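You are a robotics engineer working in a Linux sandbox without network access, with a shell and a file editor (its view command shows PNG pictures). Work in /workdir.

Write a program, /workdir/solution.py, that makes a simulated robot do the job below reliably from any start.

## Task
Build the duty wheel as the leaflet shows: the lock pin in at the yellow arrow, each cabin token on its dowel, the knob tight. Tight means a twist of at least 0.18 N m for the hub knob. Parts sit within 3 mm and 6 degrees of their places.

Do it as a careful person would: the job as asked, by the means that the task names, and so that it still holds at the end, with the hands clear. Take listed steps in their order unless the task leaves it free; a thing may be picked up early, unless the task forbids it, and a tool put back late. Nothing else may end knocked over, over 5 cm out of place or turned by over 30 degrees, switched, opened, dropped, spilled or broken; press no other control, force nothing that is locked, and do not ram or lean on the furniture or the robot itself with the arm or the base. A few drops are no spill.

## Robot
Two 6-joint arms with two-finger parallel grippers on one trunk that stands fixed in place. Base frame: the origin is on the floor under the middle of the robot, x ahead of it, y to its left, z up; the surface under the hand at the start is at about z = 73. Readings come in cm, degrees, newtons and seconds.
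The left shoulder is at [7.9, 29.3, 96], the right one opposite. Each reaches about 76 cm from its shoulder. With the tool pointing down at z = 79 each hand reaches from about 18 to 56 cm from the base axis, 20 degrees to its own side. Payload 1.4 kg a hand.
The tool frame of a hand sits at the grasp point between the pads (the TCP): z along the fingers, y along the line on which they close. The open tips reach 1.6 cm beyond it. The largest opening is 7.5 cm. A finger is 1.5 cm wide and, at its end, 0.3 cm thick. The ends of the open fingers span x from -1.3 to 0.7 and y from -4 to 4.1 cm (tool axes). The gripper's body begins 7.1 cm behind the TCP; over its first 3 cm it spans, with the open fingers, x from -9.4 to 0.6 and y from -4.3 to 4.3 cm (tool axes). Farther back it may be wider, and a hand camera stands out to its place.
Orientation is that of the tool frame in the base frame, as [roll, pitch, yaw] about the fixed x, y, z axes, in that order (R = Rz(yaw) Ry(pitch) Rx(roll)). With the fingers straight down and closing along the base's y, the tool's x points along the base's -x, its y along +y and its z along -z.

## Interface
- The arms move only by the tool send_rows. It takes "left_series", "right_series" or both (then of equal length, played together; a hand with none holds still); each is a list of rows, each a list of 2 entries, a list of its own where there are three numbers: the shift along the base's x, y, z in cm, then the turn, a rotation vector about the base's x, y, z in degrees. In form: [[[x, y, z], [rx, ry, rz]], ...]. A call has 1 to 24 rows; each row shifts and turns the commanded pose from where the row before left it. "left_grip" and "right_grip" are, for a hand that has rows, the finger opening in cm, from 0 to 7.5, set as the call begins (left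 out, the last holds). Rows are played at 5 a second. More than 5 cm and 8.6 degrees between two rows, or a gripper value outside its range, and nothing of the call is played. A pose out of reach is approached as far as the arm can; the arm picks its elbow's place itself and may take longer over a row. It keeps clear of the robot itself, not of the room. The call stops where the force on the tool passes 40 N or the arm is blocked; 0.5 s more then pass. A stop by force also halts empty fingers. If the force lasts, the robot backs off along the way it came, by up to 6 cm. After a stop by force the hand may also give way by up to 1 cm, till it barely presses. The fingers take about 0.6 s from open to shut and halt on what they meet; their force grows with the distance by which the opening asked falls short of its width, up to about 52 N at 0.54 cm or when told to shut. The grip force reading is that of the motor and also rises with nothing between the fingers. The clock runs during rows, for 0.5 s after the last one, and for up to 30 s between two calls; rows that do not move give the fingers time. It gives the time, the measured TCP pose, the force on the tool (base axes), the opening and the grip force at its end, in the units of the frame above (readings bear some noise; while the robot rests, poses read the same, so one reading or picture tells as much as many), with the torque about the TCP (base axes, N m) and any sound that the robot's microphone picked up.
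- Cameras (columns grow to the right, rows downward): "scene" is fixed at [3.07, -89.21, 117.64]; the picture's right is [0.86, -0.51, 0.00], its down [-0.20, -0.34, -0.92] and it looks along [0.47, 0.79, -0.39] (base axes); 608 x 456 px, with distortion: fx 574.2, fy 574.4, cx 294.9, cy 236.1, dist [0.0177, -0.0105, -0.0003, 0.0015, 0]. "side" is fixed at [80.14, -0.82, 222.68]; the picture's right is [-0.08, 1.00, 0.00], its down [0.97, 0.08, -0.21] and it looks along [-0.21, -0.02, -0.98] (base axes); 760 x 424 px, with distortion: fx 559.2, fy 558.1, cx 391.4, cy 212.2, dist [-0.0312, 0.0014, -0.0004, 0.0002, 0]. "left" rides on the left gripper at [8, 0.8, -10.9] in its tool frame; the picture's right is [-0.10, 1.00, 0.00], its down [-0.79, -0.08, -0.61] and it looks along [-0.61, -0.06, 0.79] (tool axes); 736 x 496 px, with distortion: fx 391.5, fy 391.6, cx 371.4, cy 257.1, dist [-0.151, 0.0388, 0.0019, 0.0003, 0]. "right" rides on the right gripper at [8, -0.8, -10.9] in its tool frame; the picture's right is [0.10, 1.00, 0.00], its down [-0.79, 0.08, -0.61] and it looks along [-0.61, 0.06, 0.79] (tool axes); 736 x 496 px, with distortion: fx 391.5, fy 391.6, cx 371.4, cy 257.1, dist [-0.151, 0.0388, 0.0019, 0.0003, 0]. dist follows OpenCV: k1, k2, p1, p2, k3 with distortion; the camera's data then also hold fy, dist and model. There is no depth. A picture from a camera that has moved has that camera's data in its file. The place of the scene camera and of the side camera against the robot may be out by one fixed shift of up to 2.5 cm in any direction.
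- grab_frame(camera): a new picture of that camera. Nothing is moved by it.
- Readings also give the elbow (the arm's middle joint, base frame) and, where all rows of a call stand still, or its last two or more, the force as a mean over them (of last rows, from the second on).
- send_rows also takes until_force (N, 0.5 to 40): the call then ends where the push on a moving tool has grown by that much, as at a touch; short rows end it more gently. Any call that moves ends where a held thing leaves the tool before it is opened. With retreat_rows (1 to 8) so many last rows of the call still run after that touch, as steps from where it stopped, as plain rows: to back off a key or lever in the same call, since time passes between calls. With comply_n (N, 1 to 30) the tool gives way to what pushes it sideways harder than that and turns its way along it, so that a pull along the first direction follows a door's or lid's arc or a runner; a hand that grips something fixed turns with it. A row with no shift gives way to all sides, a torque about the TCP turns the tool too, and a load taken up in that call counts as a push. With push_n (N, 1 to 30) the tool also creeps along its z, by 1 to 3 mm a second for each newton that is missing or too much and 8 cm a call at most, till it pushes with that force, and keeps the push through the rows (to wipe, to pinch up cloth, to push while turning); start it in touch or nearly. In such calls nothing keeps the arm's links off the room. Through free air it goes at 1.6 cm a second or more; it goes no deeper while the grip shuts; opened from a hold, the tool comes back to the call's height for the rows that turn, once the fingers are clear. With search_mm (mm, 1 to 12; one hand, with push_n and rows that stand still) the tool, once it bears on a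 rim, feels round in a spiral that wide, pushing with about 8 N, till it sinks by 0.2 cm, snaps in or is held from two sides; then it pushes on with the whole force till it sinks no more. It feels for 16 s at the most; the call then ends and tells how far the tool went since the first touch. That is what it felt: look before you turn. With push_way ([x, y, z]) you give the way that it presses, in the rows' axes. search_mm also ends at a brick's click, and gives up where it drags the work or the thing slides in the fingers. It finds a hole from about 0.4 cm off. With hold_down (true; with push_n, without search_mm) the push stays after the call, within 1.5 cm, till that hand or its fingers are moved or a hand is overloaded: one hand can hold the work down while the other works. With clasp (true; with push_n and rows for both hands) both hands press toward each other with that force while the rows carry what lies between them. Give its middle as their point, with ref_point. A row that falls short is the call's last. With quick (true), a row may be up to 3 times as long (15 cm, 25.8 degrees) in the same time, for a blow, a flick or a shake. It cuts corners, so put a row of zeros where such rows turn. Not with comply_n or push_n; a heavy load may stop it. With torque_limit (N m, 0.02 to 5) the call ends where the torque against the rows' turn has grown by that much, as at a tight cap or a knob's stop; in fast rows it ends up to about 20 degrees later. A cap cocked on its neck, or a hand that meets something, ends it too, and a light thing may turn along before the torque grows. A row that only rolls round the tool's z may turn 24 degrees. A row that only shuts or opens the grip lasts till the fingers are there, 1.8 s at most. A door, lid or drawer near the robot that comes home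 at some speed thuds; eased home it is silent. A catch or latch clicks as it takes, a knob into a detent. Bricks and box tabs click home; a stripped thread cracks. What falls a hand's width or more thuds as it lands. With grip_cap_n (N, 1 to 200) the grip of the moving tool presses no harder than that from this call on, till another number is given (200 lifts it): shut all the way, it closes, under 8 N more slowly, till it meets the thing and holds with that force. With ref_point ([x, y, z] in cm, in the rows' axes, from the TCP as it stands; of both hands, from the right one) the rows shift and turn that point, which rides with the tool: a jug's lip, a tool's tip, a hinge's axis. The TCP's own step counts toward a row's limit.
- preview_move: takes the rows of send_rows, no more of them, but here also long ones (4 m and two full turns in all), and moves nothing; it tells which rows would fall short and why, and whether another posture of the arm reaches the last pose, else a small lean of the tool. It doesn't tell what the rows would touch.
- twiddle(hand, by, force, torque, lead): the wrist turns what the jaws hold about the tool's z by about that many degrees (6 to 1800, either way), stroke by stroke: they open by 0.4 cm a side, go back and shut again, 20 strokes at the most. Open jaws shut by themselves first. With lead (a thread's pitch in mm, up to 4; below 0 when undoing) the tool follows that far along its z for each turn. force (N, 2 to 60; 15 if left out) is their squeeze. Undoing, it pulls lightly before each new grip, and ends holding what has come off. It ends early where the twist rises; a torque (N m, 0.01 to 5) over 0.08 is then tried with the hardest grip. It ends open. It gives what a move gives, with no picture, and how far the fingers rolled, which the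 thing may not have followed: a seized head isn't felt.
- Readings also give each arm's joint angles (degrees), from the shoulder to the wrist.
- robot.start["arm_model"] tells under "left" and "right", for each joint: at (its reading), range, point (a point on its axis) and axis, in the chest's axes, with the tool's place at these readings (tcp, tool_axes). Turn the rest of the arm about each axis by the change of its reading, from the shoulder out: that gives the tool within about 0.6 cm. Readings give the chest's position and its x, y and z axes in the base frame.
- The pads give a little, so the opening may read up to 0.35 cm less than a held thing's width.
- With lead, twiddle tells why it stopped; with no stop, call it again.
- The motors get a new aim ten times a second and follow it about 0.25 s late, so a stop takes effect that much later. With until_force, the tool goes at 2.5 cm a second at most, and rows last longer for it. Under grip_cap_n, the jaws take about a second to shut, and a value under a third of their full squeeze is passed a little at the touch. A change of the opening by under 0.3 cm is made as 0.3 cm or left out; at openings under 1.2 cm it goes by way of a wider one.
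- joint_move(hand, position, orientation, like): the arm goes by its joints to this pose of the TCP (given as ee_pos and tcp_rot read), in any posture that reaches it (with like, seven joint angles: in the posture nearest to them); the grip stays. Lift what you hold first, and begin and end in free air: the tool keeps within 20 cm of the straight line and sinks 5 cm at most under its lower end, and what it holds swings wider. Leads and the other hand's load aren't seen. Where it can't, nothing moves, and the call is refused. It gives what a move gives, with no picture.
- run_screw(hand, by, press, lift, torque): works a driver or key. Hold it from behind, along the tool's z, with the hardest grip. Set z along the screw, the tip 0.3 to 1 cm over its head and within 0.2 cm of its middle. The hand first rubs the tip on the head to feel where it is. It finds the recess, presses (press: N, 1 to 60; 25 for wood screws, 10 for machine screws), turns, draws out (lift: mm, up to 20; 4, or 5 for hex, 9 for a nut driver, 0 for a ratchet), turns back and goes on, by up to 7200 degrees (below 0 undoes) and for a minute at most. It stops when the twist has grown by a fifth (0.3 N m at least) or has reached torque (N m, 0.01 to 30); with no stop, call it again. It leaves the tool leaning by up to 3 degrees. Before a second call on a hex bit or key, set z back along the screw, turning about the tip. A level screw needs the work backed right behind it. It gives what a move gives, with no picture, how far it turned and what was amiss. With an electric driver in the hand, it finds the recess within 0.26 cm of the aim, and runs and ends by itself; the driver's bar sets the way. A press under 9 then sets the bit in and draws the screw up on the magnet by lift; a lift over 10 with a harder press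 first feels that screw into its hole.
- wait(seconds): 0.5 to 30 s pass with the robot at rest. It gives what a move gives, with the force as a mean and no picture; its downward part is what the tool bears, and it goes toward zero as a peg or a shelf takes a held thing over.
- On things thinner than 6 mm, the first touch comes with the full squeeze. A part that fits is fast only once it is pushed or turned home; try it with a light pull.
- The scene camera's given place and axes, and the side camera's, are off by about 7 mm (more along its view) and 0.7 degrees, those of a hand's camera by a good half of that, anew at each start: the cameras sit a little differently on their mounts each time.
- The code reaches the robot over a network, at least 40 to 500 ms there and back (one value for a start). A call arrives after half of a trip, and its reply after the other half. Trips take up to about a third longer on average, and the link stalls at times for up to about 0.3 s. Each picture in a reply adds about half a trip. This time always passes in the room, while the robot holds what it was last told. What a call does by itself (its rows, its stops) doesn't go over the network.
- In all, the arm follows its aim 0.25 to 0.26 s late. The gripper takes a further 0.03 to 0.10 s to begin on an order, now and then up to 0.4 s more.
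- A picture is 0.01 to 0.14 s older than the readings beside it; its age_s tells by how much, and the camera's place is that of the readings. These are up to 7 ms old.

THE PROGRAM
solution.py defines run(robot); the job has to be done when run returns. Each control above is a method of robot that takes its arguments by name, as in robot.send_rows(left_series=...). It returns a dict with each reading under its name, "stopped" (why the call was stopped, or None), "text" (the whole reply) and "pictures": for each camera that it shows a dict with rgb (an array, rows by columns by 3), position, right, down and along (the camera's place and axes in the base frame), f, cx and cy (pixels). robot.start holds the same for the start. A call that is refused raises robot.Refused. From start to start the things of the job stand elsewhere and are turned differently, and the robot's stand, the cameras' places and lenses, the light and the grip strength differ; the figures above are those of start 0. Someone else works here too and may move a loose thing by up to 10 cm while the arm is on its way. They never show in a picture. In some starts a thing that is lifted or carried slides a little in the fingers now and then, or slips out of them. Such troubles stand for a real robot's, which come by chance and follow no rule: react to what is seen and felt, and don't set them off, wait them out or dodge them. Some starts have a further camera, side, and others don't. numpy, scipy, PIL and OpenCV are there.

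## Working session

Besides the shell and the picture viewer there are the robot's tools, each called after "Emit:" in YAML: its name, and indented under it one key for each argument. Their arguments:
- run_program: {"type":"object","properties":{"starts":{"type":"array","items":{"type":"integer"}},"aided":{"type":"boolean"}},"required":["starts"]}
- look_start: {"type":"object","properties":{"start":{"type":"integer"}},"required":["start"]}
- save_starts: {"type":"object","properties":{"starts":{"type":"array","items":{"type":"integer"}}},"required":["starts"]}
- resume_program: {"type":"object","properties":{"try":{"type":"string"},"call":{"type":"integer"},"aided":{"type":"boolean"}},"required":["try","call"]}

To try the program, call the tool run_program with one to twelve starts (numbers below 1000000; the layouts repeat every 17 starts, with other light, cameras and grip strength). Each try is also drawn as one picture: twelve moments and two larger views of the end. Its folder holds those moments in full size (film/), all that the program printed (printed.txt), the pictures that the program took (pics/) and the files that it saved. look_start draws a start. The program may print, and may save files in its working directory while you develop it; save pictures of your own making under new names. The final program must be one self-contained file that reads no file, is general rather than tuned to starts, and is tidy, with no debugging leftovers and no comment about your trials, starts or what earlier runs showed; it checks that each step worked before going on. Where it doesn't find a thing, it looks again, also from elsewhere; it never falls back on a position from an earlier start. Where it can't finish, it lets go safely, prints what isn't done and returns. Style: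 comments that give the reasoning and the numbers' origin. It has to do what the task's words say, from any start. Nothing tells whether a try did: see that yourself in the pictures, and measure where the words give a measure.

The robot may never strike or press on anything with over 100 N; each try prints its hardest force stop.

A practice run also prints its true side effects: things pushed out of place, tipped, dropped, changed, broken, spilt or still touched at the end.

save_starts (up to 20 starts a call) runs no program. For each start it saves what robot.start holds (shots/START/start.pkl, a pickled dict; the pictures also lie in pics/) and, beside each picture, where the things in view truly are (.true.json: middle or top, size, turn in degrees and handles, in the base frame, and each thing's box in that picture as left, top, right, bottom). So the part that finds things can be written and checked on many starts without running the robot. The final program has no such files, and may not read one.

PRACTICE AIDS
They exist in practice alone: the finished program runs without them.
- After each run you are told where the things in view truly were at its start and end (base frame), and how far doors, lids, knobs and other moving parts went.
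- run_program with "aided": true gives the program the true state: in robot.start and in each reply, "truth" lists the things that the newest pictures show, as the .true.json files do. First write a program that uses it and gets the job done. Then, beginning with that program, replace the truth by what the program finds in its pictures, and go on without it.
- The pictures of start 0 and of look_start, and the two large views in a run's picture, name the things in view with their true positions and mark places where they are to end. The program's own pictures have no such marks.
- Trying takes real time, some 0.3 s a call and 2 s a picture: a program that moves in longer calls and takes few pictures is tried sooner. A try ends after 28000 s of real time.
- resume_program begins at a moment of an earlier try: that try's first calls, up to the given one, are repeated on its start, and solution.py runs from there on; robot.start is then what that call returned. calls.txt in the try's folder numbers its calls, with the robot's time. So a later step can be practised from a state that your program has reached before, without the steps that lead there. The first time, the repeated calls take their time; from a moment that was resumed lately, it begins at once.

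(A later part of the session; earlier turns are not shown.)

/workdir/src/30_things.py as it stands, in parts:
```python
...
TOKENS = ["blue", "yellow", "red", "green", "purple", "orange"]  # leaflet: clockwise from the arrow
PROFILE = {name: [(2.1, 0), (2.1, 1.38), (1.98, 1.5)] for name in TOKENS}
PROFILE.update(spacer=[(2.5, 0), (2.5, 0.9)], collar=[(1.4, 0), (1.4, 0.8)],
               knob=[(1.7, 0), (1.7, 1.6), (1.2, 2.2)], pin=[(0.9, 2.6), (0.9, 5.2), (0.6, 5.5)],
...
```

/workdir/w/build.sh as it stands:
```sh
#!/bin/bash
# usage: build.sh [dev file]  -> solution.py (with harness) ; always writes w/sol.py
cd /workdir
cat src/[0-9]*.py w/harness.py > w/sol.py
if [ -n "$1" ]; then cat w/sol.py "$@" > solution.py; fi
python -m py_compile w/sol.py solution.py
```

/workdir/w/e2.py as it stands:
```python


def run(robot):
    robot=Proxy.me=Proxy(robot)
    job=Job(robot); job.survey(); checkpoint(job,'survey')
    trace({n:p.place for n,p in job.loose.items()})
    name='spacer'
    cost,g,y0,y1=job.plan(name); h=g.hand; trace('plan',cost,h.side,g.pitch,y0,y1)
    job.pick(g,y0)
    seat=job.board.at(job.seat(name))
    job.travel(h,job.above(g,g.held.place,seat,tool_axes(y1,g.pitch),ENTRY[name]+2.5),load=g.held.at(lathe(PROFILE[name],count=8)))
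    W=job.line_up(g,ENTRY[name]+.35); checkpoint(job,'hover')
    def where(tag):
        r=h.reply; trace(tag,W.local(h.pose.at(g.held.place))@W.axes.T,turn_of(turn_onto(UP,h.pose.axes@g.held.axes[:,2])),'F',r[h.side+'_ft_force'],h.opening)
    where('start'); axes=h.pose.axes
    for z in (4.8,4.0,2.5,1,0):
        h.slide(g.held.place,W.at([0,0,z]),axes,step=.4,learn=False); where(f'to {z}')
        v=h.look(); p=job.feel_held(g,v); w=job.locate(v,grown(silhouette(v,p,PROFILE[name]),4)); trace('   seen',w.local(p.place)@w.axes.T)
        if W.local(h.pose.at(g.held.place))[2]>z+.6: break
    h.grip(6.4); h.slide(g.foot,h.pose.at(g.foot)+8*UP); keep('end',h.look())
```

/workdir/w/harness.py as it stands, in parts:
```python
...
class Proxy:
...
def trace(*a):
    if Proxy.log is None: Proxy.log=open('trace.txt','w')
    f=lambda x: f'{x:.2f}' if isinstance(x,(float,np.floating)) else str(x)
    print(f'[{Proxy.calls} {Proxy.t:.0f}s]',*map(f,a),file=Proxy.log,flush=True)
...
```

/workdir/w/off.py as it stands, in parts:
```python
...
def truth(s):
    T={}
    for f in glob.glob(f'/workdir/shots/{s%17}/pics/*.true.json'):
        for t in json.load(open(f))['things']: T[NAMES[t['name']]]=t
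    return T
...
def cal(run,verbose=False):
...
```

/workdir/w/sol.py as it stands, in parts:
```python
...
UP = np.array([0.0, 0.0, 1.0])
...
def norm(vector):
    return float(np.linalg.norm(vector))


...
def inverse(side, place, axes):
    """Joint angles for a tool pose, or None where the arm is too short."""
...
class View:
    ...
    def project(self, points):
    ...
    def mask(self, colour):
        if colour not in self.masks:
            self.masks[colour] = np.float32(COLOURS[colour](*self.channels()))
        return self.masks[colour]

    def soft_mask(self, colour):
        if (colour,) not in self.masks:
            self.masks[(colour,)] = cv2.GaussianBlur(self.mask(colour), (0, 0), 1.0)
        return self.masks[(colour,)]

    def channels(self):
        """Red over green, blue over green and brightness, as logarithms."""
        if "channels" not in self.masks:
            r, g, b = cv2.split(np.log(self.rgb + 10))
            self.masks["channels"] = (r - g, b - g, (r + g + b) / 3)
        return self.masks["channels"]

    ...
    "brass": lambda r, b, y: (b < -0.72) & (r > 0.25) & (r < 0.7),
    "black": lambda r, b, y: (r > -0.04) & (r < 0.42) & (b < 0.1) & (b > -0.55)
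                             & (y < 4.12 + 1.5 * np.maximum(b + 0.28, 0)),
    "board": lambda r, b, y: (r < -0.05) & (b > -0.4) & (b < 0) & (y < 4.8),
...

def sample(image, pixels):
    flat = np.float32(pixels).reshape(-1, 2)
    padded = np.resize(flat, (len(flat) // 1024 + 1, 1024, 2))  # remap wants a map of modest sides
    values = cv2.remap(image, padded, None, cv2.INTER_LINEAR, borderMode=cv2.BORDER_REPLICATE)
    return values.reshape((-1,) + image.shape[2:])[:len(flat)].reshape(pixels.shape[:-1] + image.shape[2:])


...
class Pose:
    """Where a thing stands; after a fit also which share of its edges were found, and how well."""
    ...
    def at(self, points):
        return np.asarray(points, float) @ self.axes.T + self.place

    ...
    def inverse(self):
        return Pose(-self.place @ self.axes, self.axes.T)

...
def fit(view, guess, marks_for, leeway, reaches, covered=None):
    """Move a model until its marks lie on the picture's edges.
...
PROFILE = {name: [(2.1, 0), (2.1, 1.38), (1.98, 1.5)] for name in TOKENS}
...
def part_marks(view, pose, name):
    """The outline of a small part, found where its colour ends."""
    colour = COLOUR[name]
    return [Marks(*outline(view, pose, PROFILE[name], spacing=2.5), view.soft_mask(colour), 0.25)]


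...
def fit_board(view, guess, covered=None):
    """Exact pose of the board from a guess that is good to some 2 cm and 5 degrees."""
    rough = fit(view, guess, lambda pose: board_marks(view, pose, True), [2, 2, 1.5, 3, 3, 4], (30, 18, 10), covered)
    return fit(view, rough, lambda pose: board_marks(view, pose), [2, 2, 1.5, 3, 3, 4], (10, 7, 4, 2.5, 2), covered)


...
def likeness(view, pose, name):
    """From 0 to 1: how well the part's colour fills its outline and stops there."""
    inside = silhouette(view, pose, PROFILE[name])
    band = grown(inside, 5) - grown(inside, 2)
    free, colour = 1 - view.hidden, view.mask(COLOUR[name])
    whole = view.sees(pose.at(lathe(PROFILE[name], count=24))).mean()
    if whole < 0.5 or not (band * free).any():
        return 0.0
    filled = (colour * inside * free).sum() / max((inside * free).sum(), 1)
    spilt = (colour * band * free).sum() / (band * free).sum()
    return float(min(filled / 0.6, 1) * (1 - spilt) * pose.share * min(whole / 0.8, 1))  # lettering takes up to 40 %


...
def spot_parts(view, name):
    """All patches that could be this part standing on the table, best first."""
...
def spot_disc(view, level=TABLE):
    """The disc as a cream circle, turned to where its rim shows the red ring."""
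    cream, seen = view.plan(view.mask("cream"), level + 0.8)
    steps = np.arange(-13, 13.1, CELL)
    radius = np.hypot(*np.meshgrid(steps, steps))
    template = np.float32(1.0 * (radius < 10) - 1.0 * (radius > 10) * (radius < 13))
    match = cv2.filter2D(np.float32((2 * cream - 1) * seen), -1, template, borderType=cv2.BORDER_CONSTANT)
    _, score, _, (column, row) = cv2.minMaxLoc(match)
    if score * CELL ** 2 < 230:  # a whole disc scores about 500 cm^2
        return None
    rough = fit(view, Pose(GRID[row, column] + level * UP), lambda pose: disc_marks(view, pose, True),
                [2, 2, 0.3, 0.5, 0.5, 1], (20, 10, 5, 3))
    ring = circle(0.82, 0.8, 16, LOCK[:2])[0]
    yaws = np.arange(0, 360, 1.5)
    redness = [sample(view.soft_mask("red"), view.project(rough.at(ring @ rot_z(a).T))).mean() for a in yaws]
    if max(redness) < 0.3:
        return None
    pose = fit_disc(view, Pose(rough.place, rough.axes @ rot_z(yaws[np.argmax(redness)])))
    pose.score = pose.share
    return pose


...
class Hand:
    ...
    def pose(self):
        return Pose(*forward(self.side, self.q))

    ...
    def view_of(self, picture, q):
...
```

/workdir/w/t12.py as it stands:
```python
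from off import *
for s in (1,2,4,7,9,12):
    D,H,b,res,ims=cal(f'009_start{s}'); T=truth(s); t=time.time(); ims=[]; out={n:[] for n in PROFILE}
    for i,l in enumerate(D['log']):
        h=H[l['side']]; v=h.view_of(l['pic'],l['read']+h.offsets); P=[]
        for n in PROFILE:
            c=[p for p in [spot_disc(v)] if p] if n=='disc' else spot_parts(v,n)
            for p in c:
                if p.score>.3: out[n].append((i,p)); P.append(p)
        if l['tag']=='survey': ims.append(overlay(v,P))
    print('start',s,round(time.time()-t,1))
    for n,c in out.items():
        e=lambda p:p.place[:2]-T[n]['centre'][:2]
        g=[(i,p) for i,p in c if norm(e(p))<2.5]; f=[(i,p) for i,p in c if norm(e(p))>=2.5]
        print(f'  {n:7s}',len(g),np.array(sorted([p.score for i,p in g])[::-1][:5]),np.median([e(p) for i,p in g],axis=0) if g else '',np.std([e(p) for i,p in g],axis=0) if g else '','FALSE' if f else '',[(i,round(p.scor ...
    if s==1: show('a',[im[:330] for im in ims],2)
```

View /workdir/w/a.png

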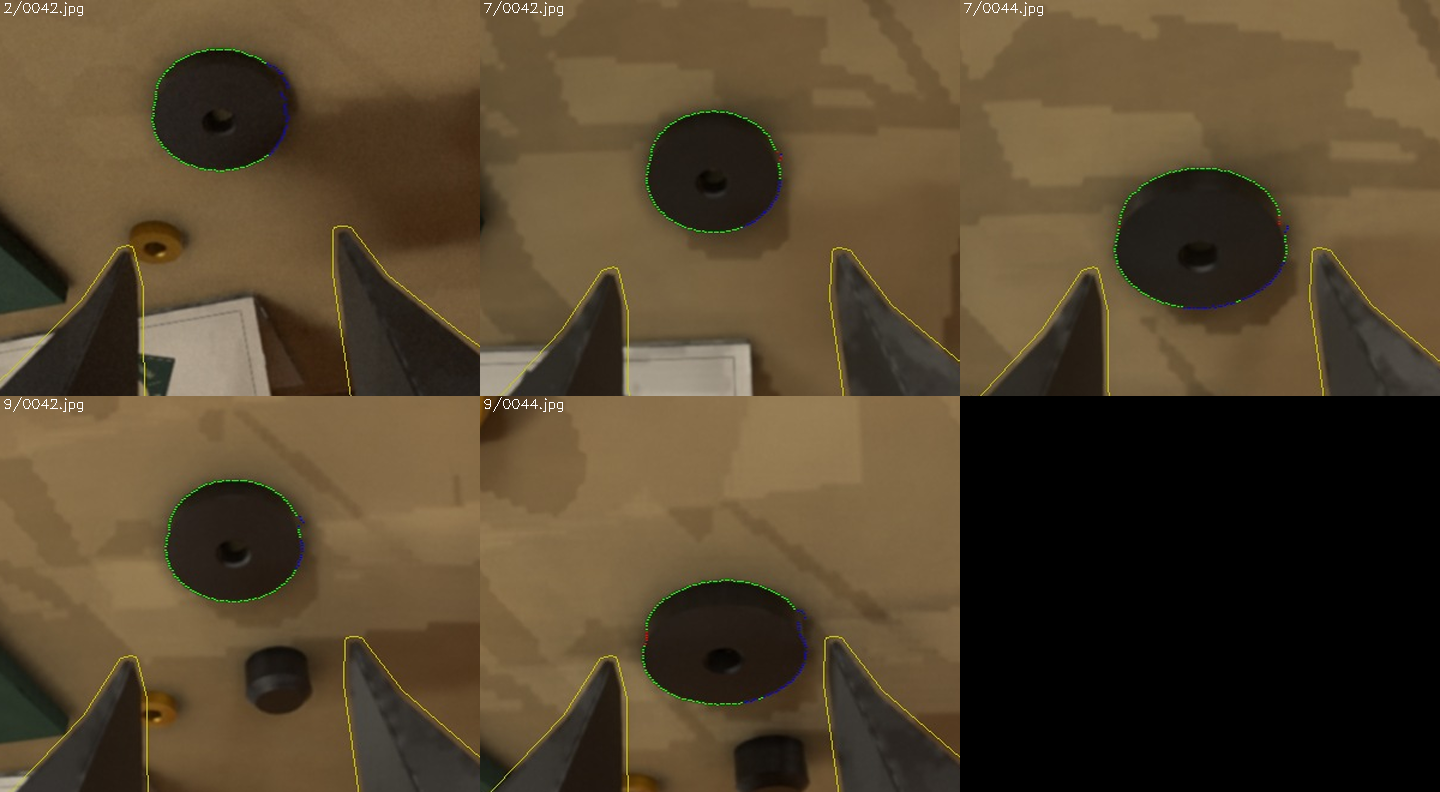

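```bash
cd /workdir; python - <<'E'
s=open('src/20_view.py').read()
s=s.replace('''    "black": lambda r, b, y: (r > -0.04) & (r < 0.42) & (b < 0.1) & (b > -0.55)
''','''    "black": lambda r, b, y: (r > -0.04) & (r < 0.42) & (b < 0.1) & ((b > -0.4) | (y < 3.6))
''')
s=s.replace('''

def sample(''','''# Mixtures of the same channels that are higher on a part than on table, board or disc, shaded or not.
CONTRAST = {"red": (1, 0.3, 0), "orange": (0.5, -0.7, 0), "yellow": (0, -1, 0), "green": (-0.8, -0.5, 0),
            "blue": (-0.4, 0.9, 0), "purple": (0.4, 0.9, 0), "brass": (0, -0.8, -0.5), "black": (0.5, 0.3, -1)}


def sample(''',1)
s=s.replace('''    def soft_mask(self, colour):
        if (colour,) not in self.masks:
            self.masks[(colour,)] = cv2.GaussianBlur(self.mask(colour), (0, 0), 1.0)
        return self.masks[(colour,)]
''','''    def contrast(self, colour):
        if (colour,) not in self.masks:
            self.masks[(colour,)] = sum(share * channel for share, channel in zip(CONTRAST[colour], self.channels()))
        return self.masks[(colour,)]
''')
open('src/20_view.py','w').write(s)
s=open('src/30_things.py').read()
s=s.replace('view.soft_mask(colour), 0.25)]','view.contrast(colour), 0.13)]').replace('view.soft_mask("red")','view.mask("red")')
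s=s.replace("(1 - spilt) * pose.share","(1 - 0.6 * spilt) * pose.share")
open('src/30_things.py','w').write(s)
E
w/build.sh w/e2.py; cd w;  python t12.py | cut -c1-150 | grep -E "start|FALSE|  0 |spacer|knob" | head -30
cat > t15.py <<'E'
from off import *
import sol
data={n:[] for n in PROFILE}
for s in (1,2,4,7,9,12):
    D,H,b,res,_=cal(f'009_start{s}'); T=truth(s)
    for i,l in enumerate(D['log']):
        h=H[l['side']]; v=h.view_of(l['pic'],l['read']+h.offsets); B=fit_board(v,b)
        if B.share<.85 or B.count<200: continue
        M=b*B.inverse(); v.place,v.axes=M.at(v.place),M.axes@v.axes
        for n in PROFILE:
            if n=='disc' or (n=='pin' and s in(9,12)): continue
            for p in spot_parts(v,n)[:1]:
                if p.score>.85 and norm(p.place-v.place)<45:
                    q=fit(v,Pose([*p.place[:2],73]),lambda pose:part_marks(v,pose,n),[1,1,1e-3,1e-3,1e-3,1e-3],(4,3,3))
                    w=q.at(q.rows[:,:3]); px=v.project(w); nn=q.rows[:,5:7]; rad=q.rows[:,:3]*[1,1,0]; rad/=np.linalg.norm(rad,axis=1,keepdims=True)
                    d=lambda e:((v.project(w+.01*e)-px)*nn).sum(1)*100
                    ok=(q.rows[:,7]>0)&(abs(q.miss)<2.5); z=q.rows[:,2]; top=z>(PROFILE[n][0][1]+PROFILE[n][-1][1])/2
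                    A=np.c_[d(rad)*top,d(rad)*~top,d(UP)*top,np.ones(len(z))][ok]; N=np.c_[d(np.eye(3)[0]),d(np.eye(3)[1])][ok]; y=q.miss[ok]
                    Pn=np.eye(len(N))-N@np.linalg.pinv(N); data[n].append((Pn@A,Pn@y,q.miss[ok].mean(),norm(p.place-v.place)))
for n,d in data.items():
    if d:
        A=np.vstack([x[0] for x in d]); y=np.concatenate([x[1] for x in d])
        print(n,len(d),'mean px',np.mean([x[2] for x in d]).round(2),'sd',np.std([x[2] for x in d]).round(2),'rtop,rfoot,h,bias',np.linalg.lstsq(A,y,rcond=None)[0],'r,h',np.linalg.lstsq(np.c_[A[:,0]+A[:,1],A[:,2]],y,rcond=None)[0],'h,bias',np.linalg.lstsq(A[:,2:],y,rcond=None)[0])
E
python t15.py
```

```text
start 1 1.9
  spacer  8 [1. 1. 1. 1. 1.] [-0.25  0.64] [0.24 0.37] FALSE [(10, 0.43, [56.0, 50.0]), (15, 0.36, [56.0, 50.0]), (7, 0.34, [55.0, 50.0])]
  collar  4 [1.   1.   1.   0.95] [-0.7   0.33] [0.2  0.32] FALSE [(13, 0.51, [47.0, 26.0]), (5, 0.45, [48.0, 25.0]), (12, 0.45, [46.0, 26.0])]
  knob    4 [1.   1.   1.   0.97] [-0.53  0.48] [0.32 0.22] FALSE [(11, 0.57, [72.0, 32.0]), (10, 0.49, [72.0, 33.0]), (6, 0.47, [71.0, 33.0])]
  pin     5 [1.  1.  1.  1.  0.9] [ 0.17 -0.25] [0.32 0.21] FALSE [(19, 0.56, [28.0, -32.0]), (16, 0.34, [40.0, 33.0]), (11, 0.34, [41.0, 35.0])]
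start 2 2.5
  red     2 [1.   0.76] [-0.16  0.45] [0.09 0.06] FALSE [(10, 0.46, [63.0, -28.0]), (3, 0.41, [63.0, -29.0]), (4, 0.41, [64.0, -30.0])]
  spacer  12 [1. 1. 1. 1. 1.] [ 0.1  -0.08] [0.33 0.27] FALSE [(12, 0.47, [62.0, 38.0]), (11, 0.45, [62.0, 38.0]), (7, 0.38, [61.0, 38.0])]
  collar  12 [1. 1. 1. 1. 1.] [ 0.04 -0.37] [0.47 0.39] FALSE [(11, 0.55, [50.0, 17.0]), (16, 0.49, [49.0, 16.0]), (12, 0.45, [49.0, 16.0])]
  knob    9 [1. 1. 1. 1. 1.] [ 0.23 -0.09] [0.27 0.21] FALSE [(11, 0.55, [57.0, 20.0]), (7, 0.52, [56.0, 22.0]), (17, 0.46, [57.0, 19.0])]
  pin     12 [1. 1. 1. 1. 1.] [-0.42 -0.5 ] [0.31 0.46] FALSE [(18, 0.56, [48.0, -44.0]), (12, 0.34, [27.0, 24.0])]
start 4 2.5
  red     3 [1.   1.   0.96] [0.28 0.01] [0.39 0.29] FALSE [(19, 0.46, [72.0, -30.0])]
  spacer  11 [1. 1. 1. 1. 1.] [ 0.43 -0.46] [0.44 0.25] FALSE [(12, 0.51, [57.0, 21.0]), (11, 0.46, [57.0, 21.0]), (16, 0.44, [59.0, 20.0])]
  collar  4 [1.   1.   1.   0.98] [ 0.21 -0.29] [0.45 0.33] FALSE [(12, 0.53, [50.0, 10.0]), (16, 0.53, [49.0, 11.0]), (6, 0.49, [48.0, 9.0])]
  knob    10 [1.   1.   1.   0.99 0.98] [ 0.48 -0.32] [0.44 0.26] FALSE [(7, 0.53, [60.0, 11.0]), (17, 0.51, [62.0, 8.0]), (12, 0.45, [62.0, 9.0])]
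start 7 1.9
  red     5 [1.   1.   1.   1.   0.98] [-0.01 -0.51] [0.15 0.4 ] FALSE [(19, 0.48, [58.0, -19.0]), (16, 0.45, [60.0, -18.0]), (5, 0.38, [63.0, -22.0])
  spacer  11 [1. 1. 1. 1. 1.] [-0.   -0.59] [0.21 0.19] FALSE [(16, 0.53, [56.0, 46.0]), (1, 0.47, [56.0, 46.0]), (12, 0.43, [56.0, 45.0])]
  collar  8 [1. 1. 1. 1. 1.] [-0.3  -0.42] [0.15 0.32] FALSE [(13, 0.51, [46.0, 25.0]), (16, 0.44, [47.0, 24.0]), (15, 0.43, [47.0, 25.0])]
  knob    7 [1.   1.   0.98 0.97 0.89] [ 0.11 -0.21] [0.17 0.31] FALSE [(13, 0.58, [61.0, 29.0]), (11, 0.54, [60.0, 29.0]), (6, 0.49, [60.0, 30.0])]
  pin     12 [1. 1. 1. 1. 1.] [-0.71 -0.91] [0.39 0.34] FALSE [(12, 0.42, [38.0, 39.0]), (16, 0.36, [36.0, 37.0]), (13, 0.34, [37.0, 39.0])]
start 9 2.0
  red     0 []    
  spacer  8 [1. 1. 1. 1. 1.] [ 0.23 -0.13] [0.21 0.21] FALSE [(12, 0.55, [66.0, 27.0]), (16, 0.48, [65.0, 27.0]), (17, 0.44, [64.0, 26.0])]
  collar  12 [1. 1. 1. 1. 1.] [ 0.27 -0.35] [0.25 0.31] FALSE [(12, 0.48, [43.0, 31.0]), (16, 0.45, [43.0, 30.0]), (16, 0.43, [46.0, 20.0])]
  knob    9 [1. 1. 1. 1. 1.] [ 0.42 -0.37] [0.22 0.29] FALSE [(11, 0.62, [55.0, 25.0]), (12, 0.51, [56.0, 25.0]), (13, 0.46, [56.0, 25.0])]
  pin     12 [1. 1. 1. 1. 1.] [ 0.29 -0.98] [0.24 0.33] FALSE [(19, 0.58, [26.0, -37.0]), (16, 0.43, [23.0, 30.0])]
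start 12 2.1
  red     2 [1. 1.] [0.17 0.46] [0.42 0.47] FALSE [(0, 0.34, [65.0, -30.0]), (5, 0.31, [70.0, -31.0])]
blue 4 mean px -0.38 sd 0.11 rtop,rfoot,h,bias [-0.11 -0.15  0.13  0.74] r,h [-0.07  0.17] h,bias [ 0.21 -0.75]
yellow 21 mean px -0.33 sd 0.13 rtop,rfoot,h,bias [-0.04 -0.03  0.09 -0.32] r,h [-0.06  0.06] h,bias [ 0.12 -0.84]
red 3 mean px -0.45 sd 0.12 rtop,rfoot,h,bias [-0.04 -0.05  0.12 -0.19] r,h [-0.06  0.09] h,bias [ 0.18 -0.71]
green 11 mean px -0.26 sd 0.1 rtop,rfoot,h,bias [-0.   -0.01  0.05 -0.36] r,h [-0.03  0.02] h,bias [ 0.05 -0.43]
purple 1 mean px -0.33 sd 0.0 rtop,rfoot,h,bias [ 0.24  0.27  0.36 -3.53] r,h [-0.07  0.12] h,bias [ 0.17 -0.74]
orange 13 mean px -0.44 sd 0.11 rtop,rfoot,h,bias [-0.02 -0.01  0.14 -0.74] r,h [-0.07  0.07] h,bias [ 0.15 -0.94]
spacer 11 mean px -0.37 sd 0.09 rtop,rfoot,h,bias [-0.03 -0.05 -0.02  0.03] r,h [-0.04 -0.02] h,bias [ 0.02 -0.47]
collar 16 mean px -0.29 sd 0.15 rtop,rfoot,h,bias [-0.01 -0.03  0.04 -0.2 ] r,h [-0.04  0.02] h,bias [ 0.06 -0.47]
knob 4 mean px -0.3 sd 0.06 rtop,rfoot,h,bias [ 0.08  0.03  0.12 -1.13] r,h [-0.04  0.05] h,bias [ 0.09 -0.51]
pin 14 mean px -0.28 sd 0.15 rtop,rfoot,h,bias [-0.01 -0.01 -0.01 -0.19] r,h [-0.02 -0.02] h,bias [-0.  -0.3]
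```

```bash
cd /workdir; sed -i 's/(2.1, 1.38), (1.98, 1.5)/(2.08, 1.47), (2.05, 1.5)/; s/\[(2.1, 0), (2.08/[(2.08, 0), (2.08/; s/spacer=\[(2.5, 0), (2.5, 0.9)\], collar=\[(1.4, 0), (1.4, 0.8)\]/spacer=[(2.47, 0), (2.47, 0.9)], collar=[(1.38, 0), (1.38, 0.8)]/' src/30_things.py; grep -n "PROFILE = \|PROFILE.update" src/30_things.py
cat >> w/harness.py <<'E'
def guarded(f):
    def run(robot):
        robot=Proxy.me=Proxy(robot)
        try: f(robot)
        except Exception as e:
            trace('CRASH',traceback.format_exc()); print('CRASH',e)
    return run
E
sed -i 's/^def run(robot):/@guarded\ndef run(robot):/; /robot=Proxy.me=Proxy(robot)/d' w/e2.py; w/build.sh w/e2.py; python w/mock.py 2
```

```text
8:PROFILE = {name: [(2.08, 0), (2.08, 1.47), (2.05, 1.5)] for name in TOKENS}
9:PROFILE.update(spacer=[(2.47, 0), (2.47, 0.9)], collar=[(1.38, 0), (1.38, 0.8)],
2 t=108 not placed: ['disc', 'pin', 'blue', 'yellow', 'red', 'green', 'purple', 'orange', 'collar', 'knob'] events {} real 5s
```

Emit:
run_program:
  starts: [2,7,9]

```text
start 2: the program ran to its end; ended at 150 s after 96 calls; force stops 0; side effects: none; picture: runs/012_start2/film.png
truly, at the start (base frame, cm): duty board middle [52.5, -6.0, 76.2], turned -90.0 degrees; spacer ring middle [57.6, 21.3, 73.4], turned 173.0 degrees; brass collar middle [64.7, 15.9, 73.4], turned 176.0 degrees; dowel disc middle [42.9, -39.9, 74.2], turned -119.0 degrees; lock pin middle [62.4, -23.4, 75.7], turned -3.0 degrees; blue cabin token middle [27.0, 21.1, 73.7], turned 122.0 degrees; yellow cabin token middle [48.7, 17.1, 73.7], turned -90.0 degrees; red cabin token middle [24.7, 31.1, 73.7], turned -136.0 degrees; green cabin token middle [30.1, 11.8, 73.7], turned -118.0 degrees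; purple cabin token middle [51.7, 37.3, 73.7], turned -148.0 degrees; orange cabin token middle [39.4, 30.6, 73.7], turned 54.0 degrees; hub knob middle [61.9, 37.4, 74.1], turned -34.0 degrees; pin holder middle [62.5, -28.0, 74.6], turned -90.0 degrees
truly, at the end (base frame, cm): duty board middle [52.5, -6.0, 76.2], turned -90.0 degrees; spacer ring middle [52.5, -6.0, 74.9], turned 147.0 degrees; brass collar middle [64.7, 15.9, 73.4], turned 176.0 degrees; dowel disc middle [42.9, -39.9, 74.2], turned -119.0 degrees; lock pin middle [62.4, -23.4, 75.7], turned -3.0 degrees; blue cabin token middle [27.0, 21.1, 73.7], turned 122.0 degrees; yellow cabin token middle [48.7, 17.1, 73.7], turned -90.0 degrees; red cabin token middle [24.7, 31.1, 73.7], turned -136.0 degrees; green cabin token middle [30.1, 11.8, 73.7], turned -118.0 degrees; purple cabin token middle [51.7, 37.3, 73.7], turned -148.0 degrees; orange cabin token middle [39.4, 30.6, 73.7], turned 54.0 degrees; hub knob middle [61.9, 37.4, 74.1], turned -34.0 degrees; pin holder middle [62.5, -28.0, 74.6], turned -90.0 degrees; leaflet middle [82.5, -0.8, 86.3], turned -87.0 degrees
CRASH a place is out of reach

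start 7: the program ran to its end; ended at 109 s after 77 calls; force stops 0; side effects: none; picture: runs/012_start7/film.png
truly, at the start (base frame, cm): duty board middle [47.7, 5.2, 76.2], turned -1.0 degrees; spacer ring middle [61.4, 30.1, 73.4], turned 75.0 degrees; brass collar middle [40.0, 27.4, 73.4], turned 3.0 degrees; dowel disc middle [27.6, -29.8, 74.2], turned 31.0 degrees; lock pin middle [56.9, -17.4, 75.7], turned 80.0 degrees; blue cabin token middle [39.1, 38.2, 73.7], turned -91.0 degrees; yellow cabin token middle [47.3, 26.2, 73.7], turned -97.0 degrees; red cabin token middle [37.9, 46.9, 73.7], turned 121.0 degrees; green cabin token middle [26.4, 23.6, 73.7], turned -66.0 degrees; purple cabin token middle [49.1, 49.1, 73.7], turned -73.0 degrees; orange cabin token middle [51.1, 37.4, 73.7], turned -102.0 degrees; hub knob middle [56.5, 45.4, 74.1], turned 49.0 degrees; pin holder middle [62.5, -18.0, 74.6], turned -90.0 degrees
truly, at the end (base frame, cm): duty board middle [47.7, 5.2, 76.2], turned -1.0 degrees; spacer ring middle [47.8, 5.2, 74.9], turned 41.0 degrees; brass collar middle [40.0, 27.4, 73.4], turned 3.0 degrees; dowel disc middle [27.6, -29.8, 74.2], turned 31.0 degrees; lock pin middle [56.9, -17.4, 75.7], turned 80.0 degrees; blue cabin token middle [39.1, 38.2, 73.7], turned -91.0 degrees; yellow cabin token middle [47.3, 26.2, 73.7], turned -97.0 degrees; red cabin token middle [37.9, 46.9, 73.7], turned 121.0 degrees; green cabin token middle [26.4, 23.6, 73.7], turned -66.0 degrees; hub knob middle [56.5, 45.4, 74.1], turned 49.0 degrees; pin holder middle [62.5, -18.0, 74.6], turned -90.0 degrees; leaflet middle [82.1, 9.9, 86.3], turned -92.0 degrees

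start 9: the program ran to its end; ended at 124 s after 93 calls; force stops 0; side effects: none; picture: runs/012_start9/film.png
truly, at the start (base frame, cm): duty board middle [52.4, -1.6, 76.2], turned -88.0 degrees; spacer ring middle [56.2, 26.1, 73.4], turned 134.0 degrees; brass collar middle [66.7, 19.3, 73.4], turned -75.0 degrees; dowel disc middle [35.8, -35.4, 74.2], turned 102.0 degrees; lock pin middle [59.5, -26.4, 76.3], turned -15.0 degrees; blue cabin token middle [31.2, 24.0, 73.7], turned -81.0 degrees; yellow cabin token middle [46.2, 21.7, 73.7], turned 117.0 degrees; red cabin token middle [20.9, 38.7, 73.7], turned -81.0 degrees; green cabin token middle [24.1, 4.8, 73.7], turned -141.0 degrees; purple cabin token middle [56.1, 40.2, 73.7], turned -147.0 degrees; orange cabin token middle [43.2, 30.1, 73.7], turned -40.0 degrees; hub knob middle [64.7, 26.8, 74.1], turned -92.0 degrees; pin holder middle [55.7, -25.1, 74.6], turned -69.0 degrees
truly, at the end (base frame, cm): duty board middle [52.4, -1.6, 76.2], turned -88.0 degrees; spacer ring middle [52.4, -1.5, 74.9], turned 107.0 degrees; brass collar middle [66.7, 19.3, 73.4], turned -75.0 degrees; dowel disc middle [35.8, -35.4, 74.2], turned 102.0 degrees; lock pin middle [59.5, -26.4, 76.3], turned -15.0 degrees; blue cabin token middle [31.2, 24.0, 73.7], turned -81.0 degrees; yellow cabin token middle [46.2, 21.7, 73.7], turned 117.0 degrees; red cabin token middle [20.9, 38.7, 73.7], turned -81.0 degrees; green cabin token middle [24.1, 4.8, 73.7], turned -141.0 degrees; purple cabin token middle [56.1, 40.2, 73.7], turned -147.0 degrees; orange cabin token middle [43.2, 30.1, 73.7], turned -40.0 degrees; hub knob middle [64.7, 26.8, 74.1], turned -92.0 degrees; pin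 holder middle [55.7, -25.1, 74.6], turned -69.0 degrees; leaflet middle [82.5, -5.9, 86.3], turned -93.0 degrees
CRASH a place is out of reach
```

```bash
cd /workdir; tail -n +4 runs/012_start2/trace.txt | cut -c1-170; for s in 7 9; do echo; tail -n +4 runs/012_start$s/trace.txt | grep -v held | cut -c1-150; done
```

```text
[40 69s] plan 1.79 left 25 -9.90 -38.15
[42 76s] far [57.43 21.01 72.79] 0.85 [0.02 0.01 0.02]
[44 79s] near [57.39 21.12 72.69] 0.87 [0.01 0.01 0.01] miss [-0.34  0.08 -1.19]
[47 84s] settled True [ 0.04 -0.02 -0.03] [-0.05 -0.02 -0.31]
[48 86s] grip 4.90 31.80 [ 0.02 -0.01 -0.04]
[49 86s] held [-0.07  0.02 -0.02] up [-0.35 -0.03  0.16] 0.96 108 [0.03 0.01 0.02 0.15 0.18 1.28]
[52 92s] held [-0.1   0.02  0.02] up [-0.49 -0.34  0.23] 1.00 114 [0.02 0.02 0.02 0.16 0.16 1.27]
[52 92s] line [ 0.24  0.13 -2.15] lean 0.31 wheel [52.35 -6.52 74.2 ] 0.23 0.99 189 [0.01 0.01 0.01]
[59 103s] settle False 6 [-0.01  0.16  0.04] [ 0.86 -0.11 -1.59]
[60 103s] held [-0.11  0.01  0.  ] up [-0.25 -2.25  0.12] 1.00 116 [0.02 0.01 0.02 0.16 0.16 1.24]
[60 103s] line [0.02 0.31 0.11] lean 2.43 wheel [52.37 -6.4  74.29] 0.29 0.97 179 [0.01 0.01 0.01]
[66 112s] settle False 6 [ 0.31 -0.22  0.32] [ 0.8   1.19 -0.11]
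[67 112s] held [-0.13  0.01  0.  ] up [-0.37 -4.09  0.17] 0.94 109 [0.02 0.02 0.02 0.19 0.19 1.27]
[67 112s] line [ 0.1  -0.16  0.14] lean 3.68 wheel [52.15 -6.31 74.13] 0.16 0.98 187 [0.01 0.01 0.01]
[73 120s] settle False 6 [-0.25  0.2  -0.44] [ 3.14  3.34 -0.91]
[74 120s] held [-0.17  0.02 -0.01] up [-0.55 -8.15  0.26] 0.93 110 [0.02 0.02 0.02 0.23 0.24 1.23]
[74 120s] line [-0.18  0.24 -0.48] lean 8.49 wheel [52.25 -6.3  74.11] 0.02 0.98 182 [0.01 0.01 0.01]
[80 129s] settle False 6 [-0.02 -0.04  0.11] [ 4.92  6.15 -0.68]
[81 129s] held [-0.19  0.02  0.02] up [-0.51 -8.58  0.24] 0.93 110 [0.02 0.02 0.02 0.23 0.24 1.22]
[81 129s] line [0.07 0.02 0.26] lean 8.16 wheel [52.38 -6.26 74.23] 0.15 0.96 176 [0.01 0.01 0.01]
[87 138s] settle False 6 [0.06 0.03 0.24] [4.83 6.61 0.88]
[87 138s] CHECKPOINT hover
[87 138s] start [-0.07 -0.02  5.36] [-4.97 -6.7   0.  ] F [-0.6, 0.6, -0.4] 4.90
[88 140s] to 4.8 [-0.15  0.07  4.25] [-4.84 -6.45  0.  ] F [-1.6, 1.7, 0.1] 4.90
[89 140s] held [-0.17  0.02  0.  ] up [-0.53 -8.25  0.25] 0.89 105 [0.02 0.02 0.02 0.23 0.25 1.25]
[89 140s]    seen [-0.12  0.13  4.31]
[90 142s] to 4.0 [-0.17  0.1   3.97] [-4.51 -6.09  0.  ] F [-4.0, 2.9, 0.4] 4.90
[91 142s] held [-0.18  0.02  0.01] up [-0.62 -8.43  0.29] 0.92 108 [0.02 0.02 0.02 0.23 0.25 1.23]
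[91 142s]    seen [-0.13  0.11  3.99]
[92 145s] to 2.5 [-0.12  0.04  2.9 ] [-4.56 -6.33  0.  ] F [0.5, -0.8, 1.4] 4.90
[93 145s] held [-0.19  0.02  0.03] up [-0.43 -8.72  0.2 ] 0.89 104 [0.02 0.02 0.02 0.24 0.26 1.23]
[93 145s]    seen [-0.02  0.05  2.96]
[94 148s] to 1 [-0.1   0.01  1.6 ] [-4.9  -6.43  0.  ] F [0.0, 0.2, 0.8] 4.90
[95 148s] held [-0.18  0.02  0.02] up [-0.44 -8.71  0.21] 0.71 84 [0.02 0.02 0.02 0.27 0.28 1.28]
[95 148s]    seen [-0.02  0.05  1.66]
[96 150s] CRASH Traceback (most recent call last):
  File "solution.py", line 1268, in run
    try: f(robot)
         ~^^^^^^^
  File "solution.py", line 1291, in run
    h.grip(6.4); h.slide(g.foot,h.pose.at(g.foot)+8*UP); keep('end',h.look())
                 ~~~~~~~^^^^^^^^^^^^^^^^^^^^^^^^^^^^^^^
  File "solution.py", line 723, in slide
    raise Trouble("a place is out of reach")
<run_path>.Trouble: a place is out of reach


[40 61s] plan 1.52 left 15 -0.28 -31.50
[42 67s] far [61.37 29.41 72.89] 0.90 [0.01 0.   0.02]
[44 70s] near [61.31 29.4  72.8 ] 0.96 [0.01 0.   0.01] miss [-0.68 -0.2  -1.24]
[50 77s] settled False [ 0.09 -0.1   0.06] [ 0.29 -0.11 -0.26]
[51 79s] grip 4.75 30.00 [ 0.16 -0.12  0.09]
[55 84s] line [ 0.41 -0.13 -1.68] lean 1.05 wheel [47.23  4.56 74.28] 0.26 1.00 204 [0.01 0.01 0.01]
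[61 92s] settle True 5 [-0.01  0.   -0.08] [ 0.01 -0.02 -0.24]
[62 92s] line [ 0.03  0.14 -0.19] lean 0.01 wheel [47.24  4.7  74.19] 0.10 0.97 195 [0.01 0.01 0.01]
[63 93s] settle True 1 [-0.03 -0.   -0.08] [-0.46  0.21  1.9 ]
[64 93s] line [-0.03 -0.01 -0.06] lean 0.43 wheel [47.25  4.69 74.2 ] 0.11 0.99 193 [0.01 0.01 0.01]
[64 93s] CHECKPOINT hover
[64 93s] start [0.02 0.01 5.66] [ 0.33 -0.36  0.  ] F [1.4, -0.4, 0.7] 4.75
[65 96s] to 4.8 [-0.2   0.11  4.66] [ 0.53 -0.06  0.  ] F [-1.2, 0.1, 0.6] 4.75
[66 96s]    seen [-0.15  0.11  4.76]
[67 97s] to 4.0 [-0.18  0.08  3.95] [ 0.54 -0.04  0.  ] F [0.1, 0.1, 1.0] 4.75
[68 97s]    seen [-0.16  0.12  4.07]
[69 100s] to 2.5 [-0.13  0.02  2.46] [ 0.52 -0.04  0.  ] F [0.9, 0.4, 1.0] 4.75
[70 100s]    seen [-0.06  0.06  2.56]
[71 102s] to 1 [-0.13  0.05  0.95] [ 0.65 -0.23  0.  ] F [0.0, -0.1, 1.5] 4.75
[72 102s]    seen [-0.1   0.11  1.06]
[73 105s] to 0 [-0.17  0.07  0.1 ] [1.05 0.01 0.  ] F [-2.3, 0.9, 3.4] 4.75
[74 105s]    seen [-0.06  0.07  0.12]

[40 59s] plan 1.57 left 20 -4.93 -34.75
[42 66s] far [56.27 25.44 72.74] 0.86 [0.01 0.   0.02]
[44 68s] near [56.22 25.54 72.7 ] 0.88 [0.01 0.   0.01] miss [-0.06  0.1  -0.79]
[48 73s] settled True [-0.02 -0.04 -0.03] [0.04 0.33 0.14]
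[49 75s] grip 4.79 32.80 [-0.01 -0.04 -0.03]
[53 80s] line [ 0.26  0.16 -2.34] lean 0.25 wheel [52.23 -2.24 74.09] 0.21 0.98 196 [0.01 0.01 0.01]
[60 89s] settle False 6 [-0.39  0.22 -0.46] [0.34 0.95 0.72]
[61 89s] line [-0.21  0.39 -0.45] lean 0.96 wheel [52.39 -2.06 74.13] 0.07 0.96 178 [0.01 0.01 0.01]
[67 96s] settle False 6 [ 0.01 -0.03 -0.64] [ 0.27  1.3  -1.29]
[68 96s] line [ 0.05  0.   -0.65] lean 2.95 wheel [52.42 -2.03 74.14] 0.11 0.96 179 [0.01 0.01 0.01]
[74 103s] settle False 6 [-0.06  0.08 -0.19] [1.35 2.73 0.81]
[75 103s] line [-0.13  0.02 -0.17] lean 3.23 wheel [52.37 -2.1  74.16] 0.10 0.97 180 [0.01 0.01 0.01]
[81 111s] settle False 6 [-0.21  0.08 -0.28] [ 1.7   2.5  -1.23]
[82 111s] line [-0.2   0.16 -0.31] lean 3.14 wheel [52.4  -2.03 74.11] 0.12 0.96 176 [0.01 0.01 0.01]
[88 118s] settle False 6 [ 0.23 -0.16  0.57] [ 1.3   1.48 -0.79]
[88 118s] CHECKPOINT hover
[88 118s] start [-0.23  0.15  5.03] [-1.19 -1.55  0.  ] F [1.5, -1.5, 0.8] 4.76
[89 120s] to 4.8 [-0.16  0.1   5.1 ] [-1.22 -1.61  0.  ] F [-4.5, 3.0, 0.1] 4.76
[90 120s]    seen [-0.16  0.07  5.14]
[91 122s] to 4.0 [ 0.08 -0.08  4.99] [-1.26 -1.76  0.  ] F [-7.4, 3.7, 2.6] 4.76
[92 122s]    seen [ 0.08 -0.09  5.07]
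[93 124s] CRASH Traceback (most recent call last):
  File "solution.py", line 1268, in run
    try: f(robot)
         ~^^^^^^^
  File "solution.py", line 1291, in run
    h.grip(6.4); h.slide(g.foot,h.pose.at(g.foot)+8*UP); keep('end',h.look())
                 ~~~~~~~^^^^^^^^^^^^^^^^^^^^^^^^^^^^^^^
  File "solution.py", line 723, in slide
    raise Trouble("a place is out of reach")
<run_path>.Trouble: a place is out of reach
```

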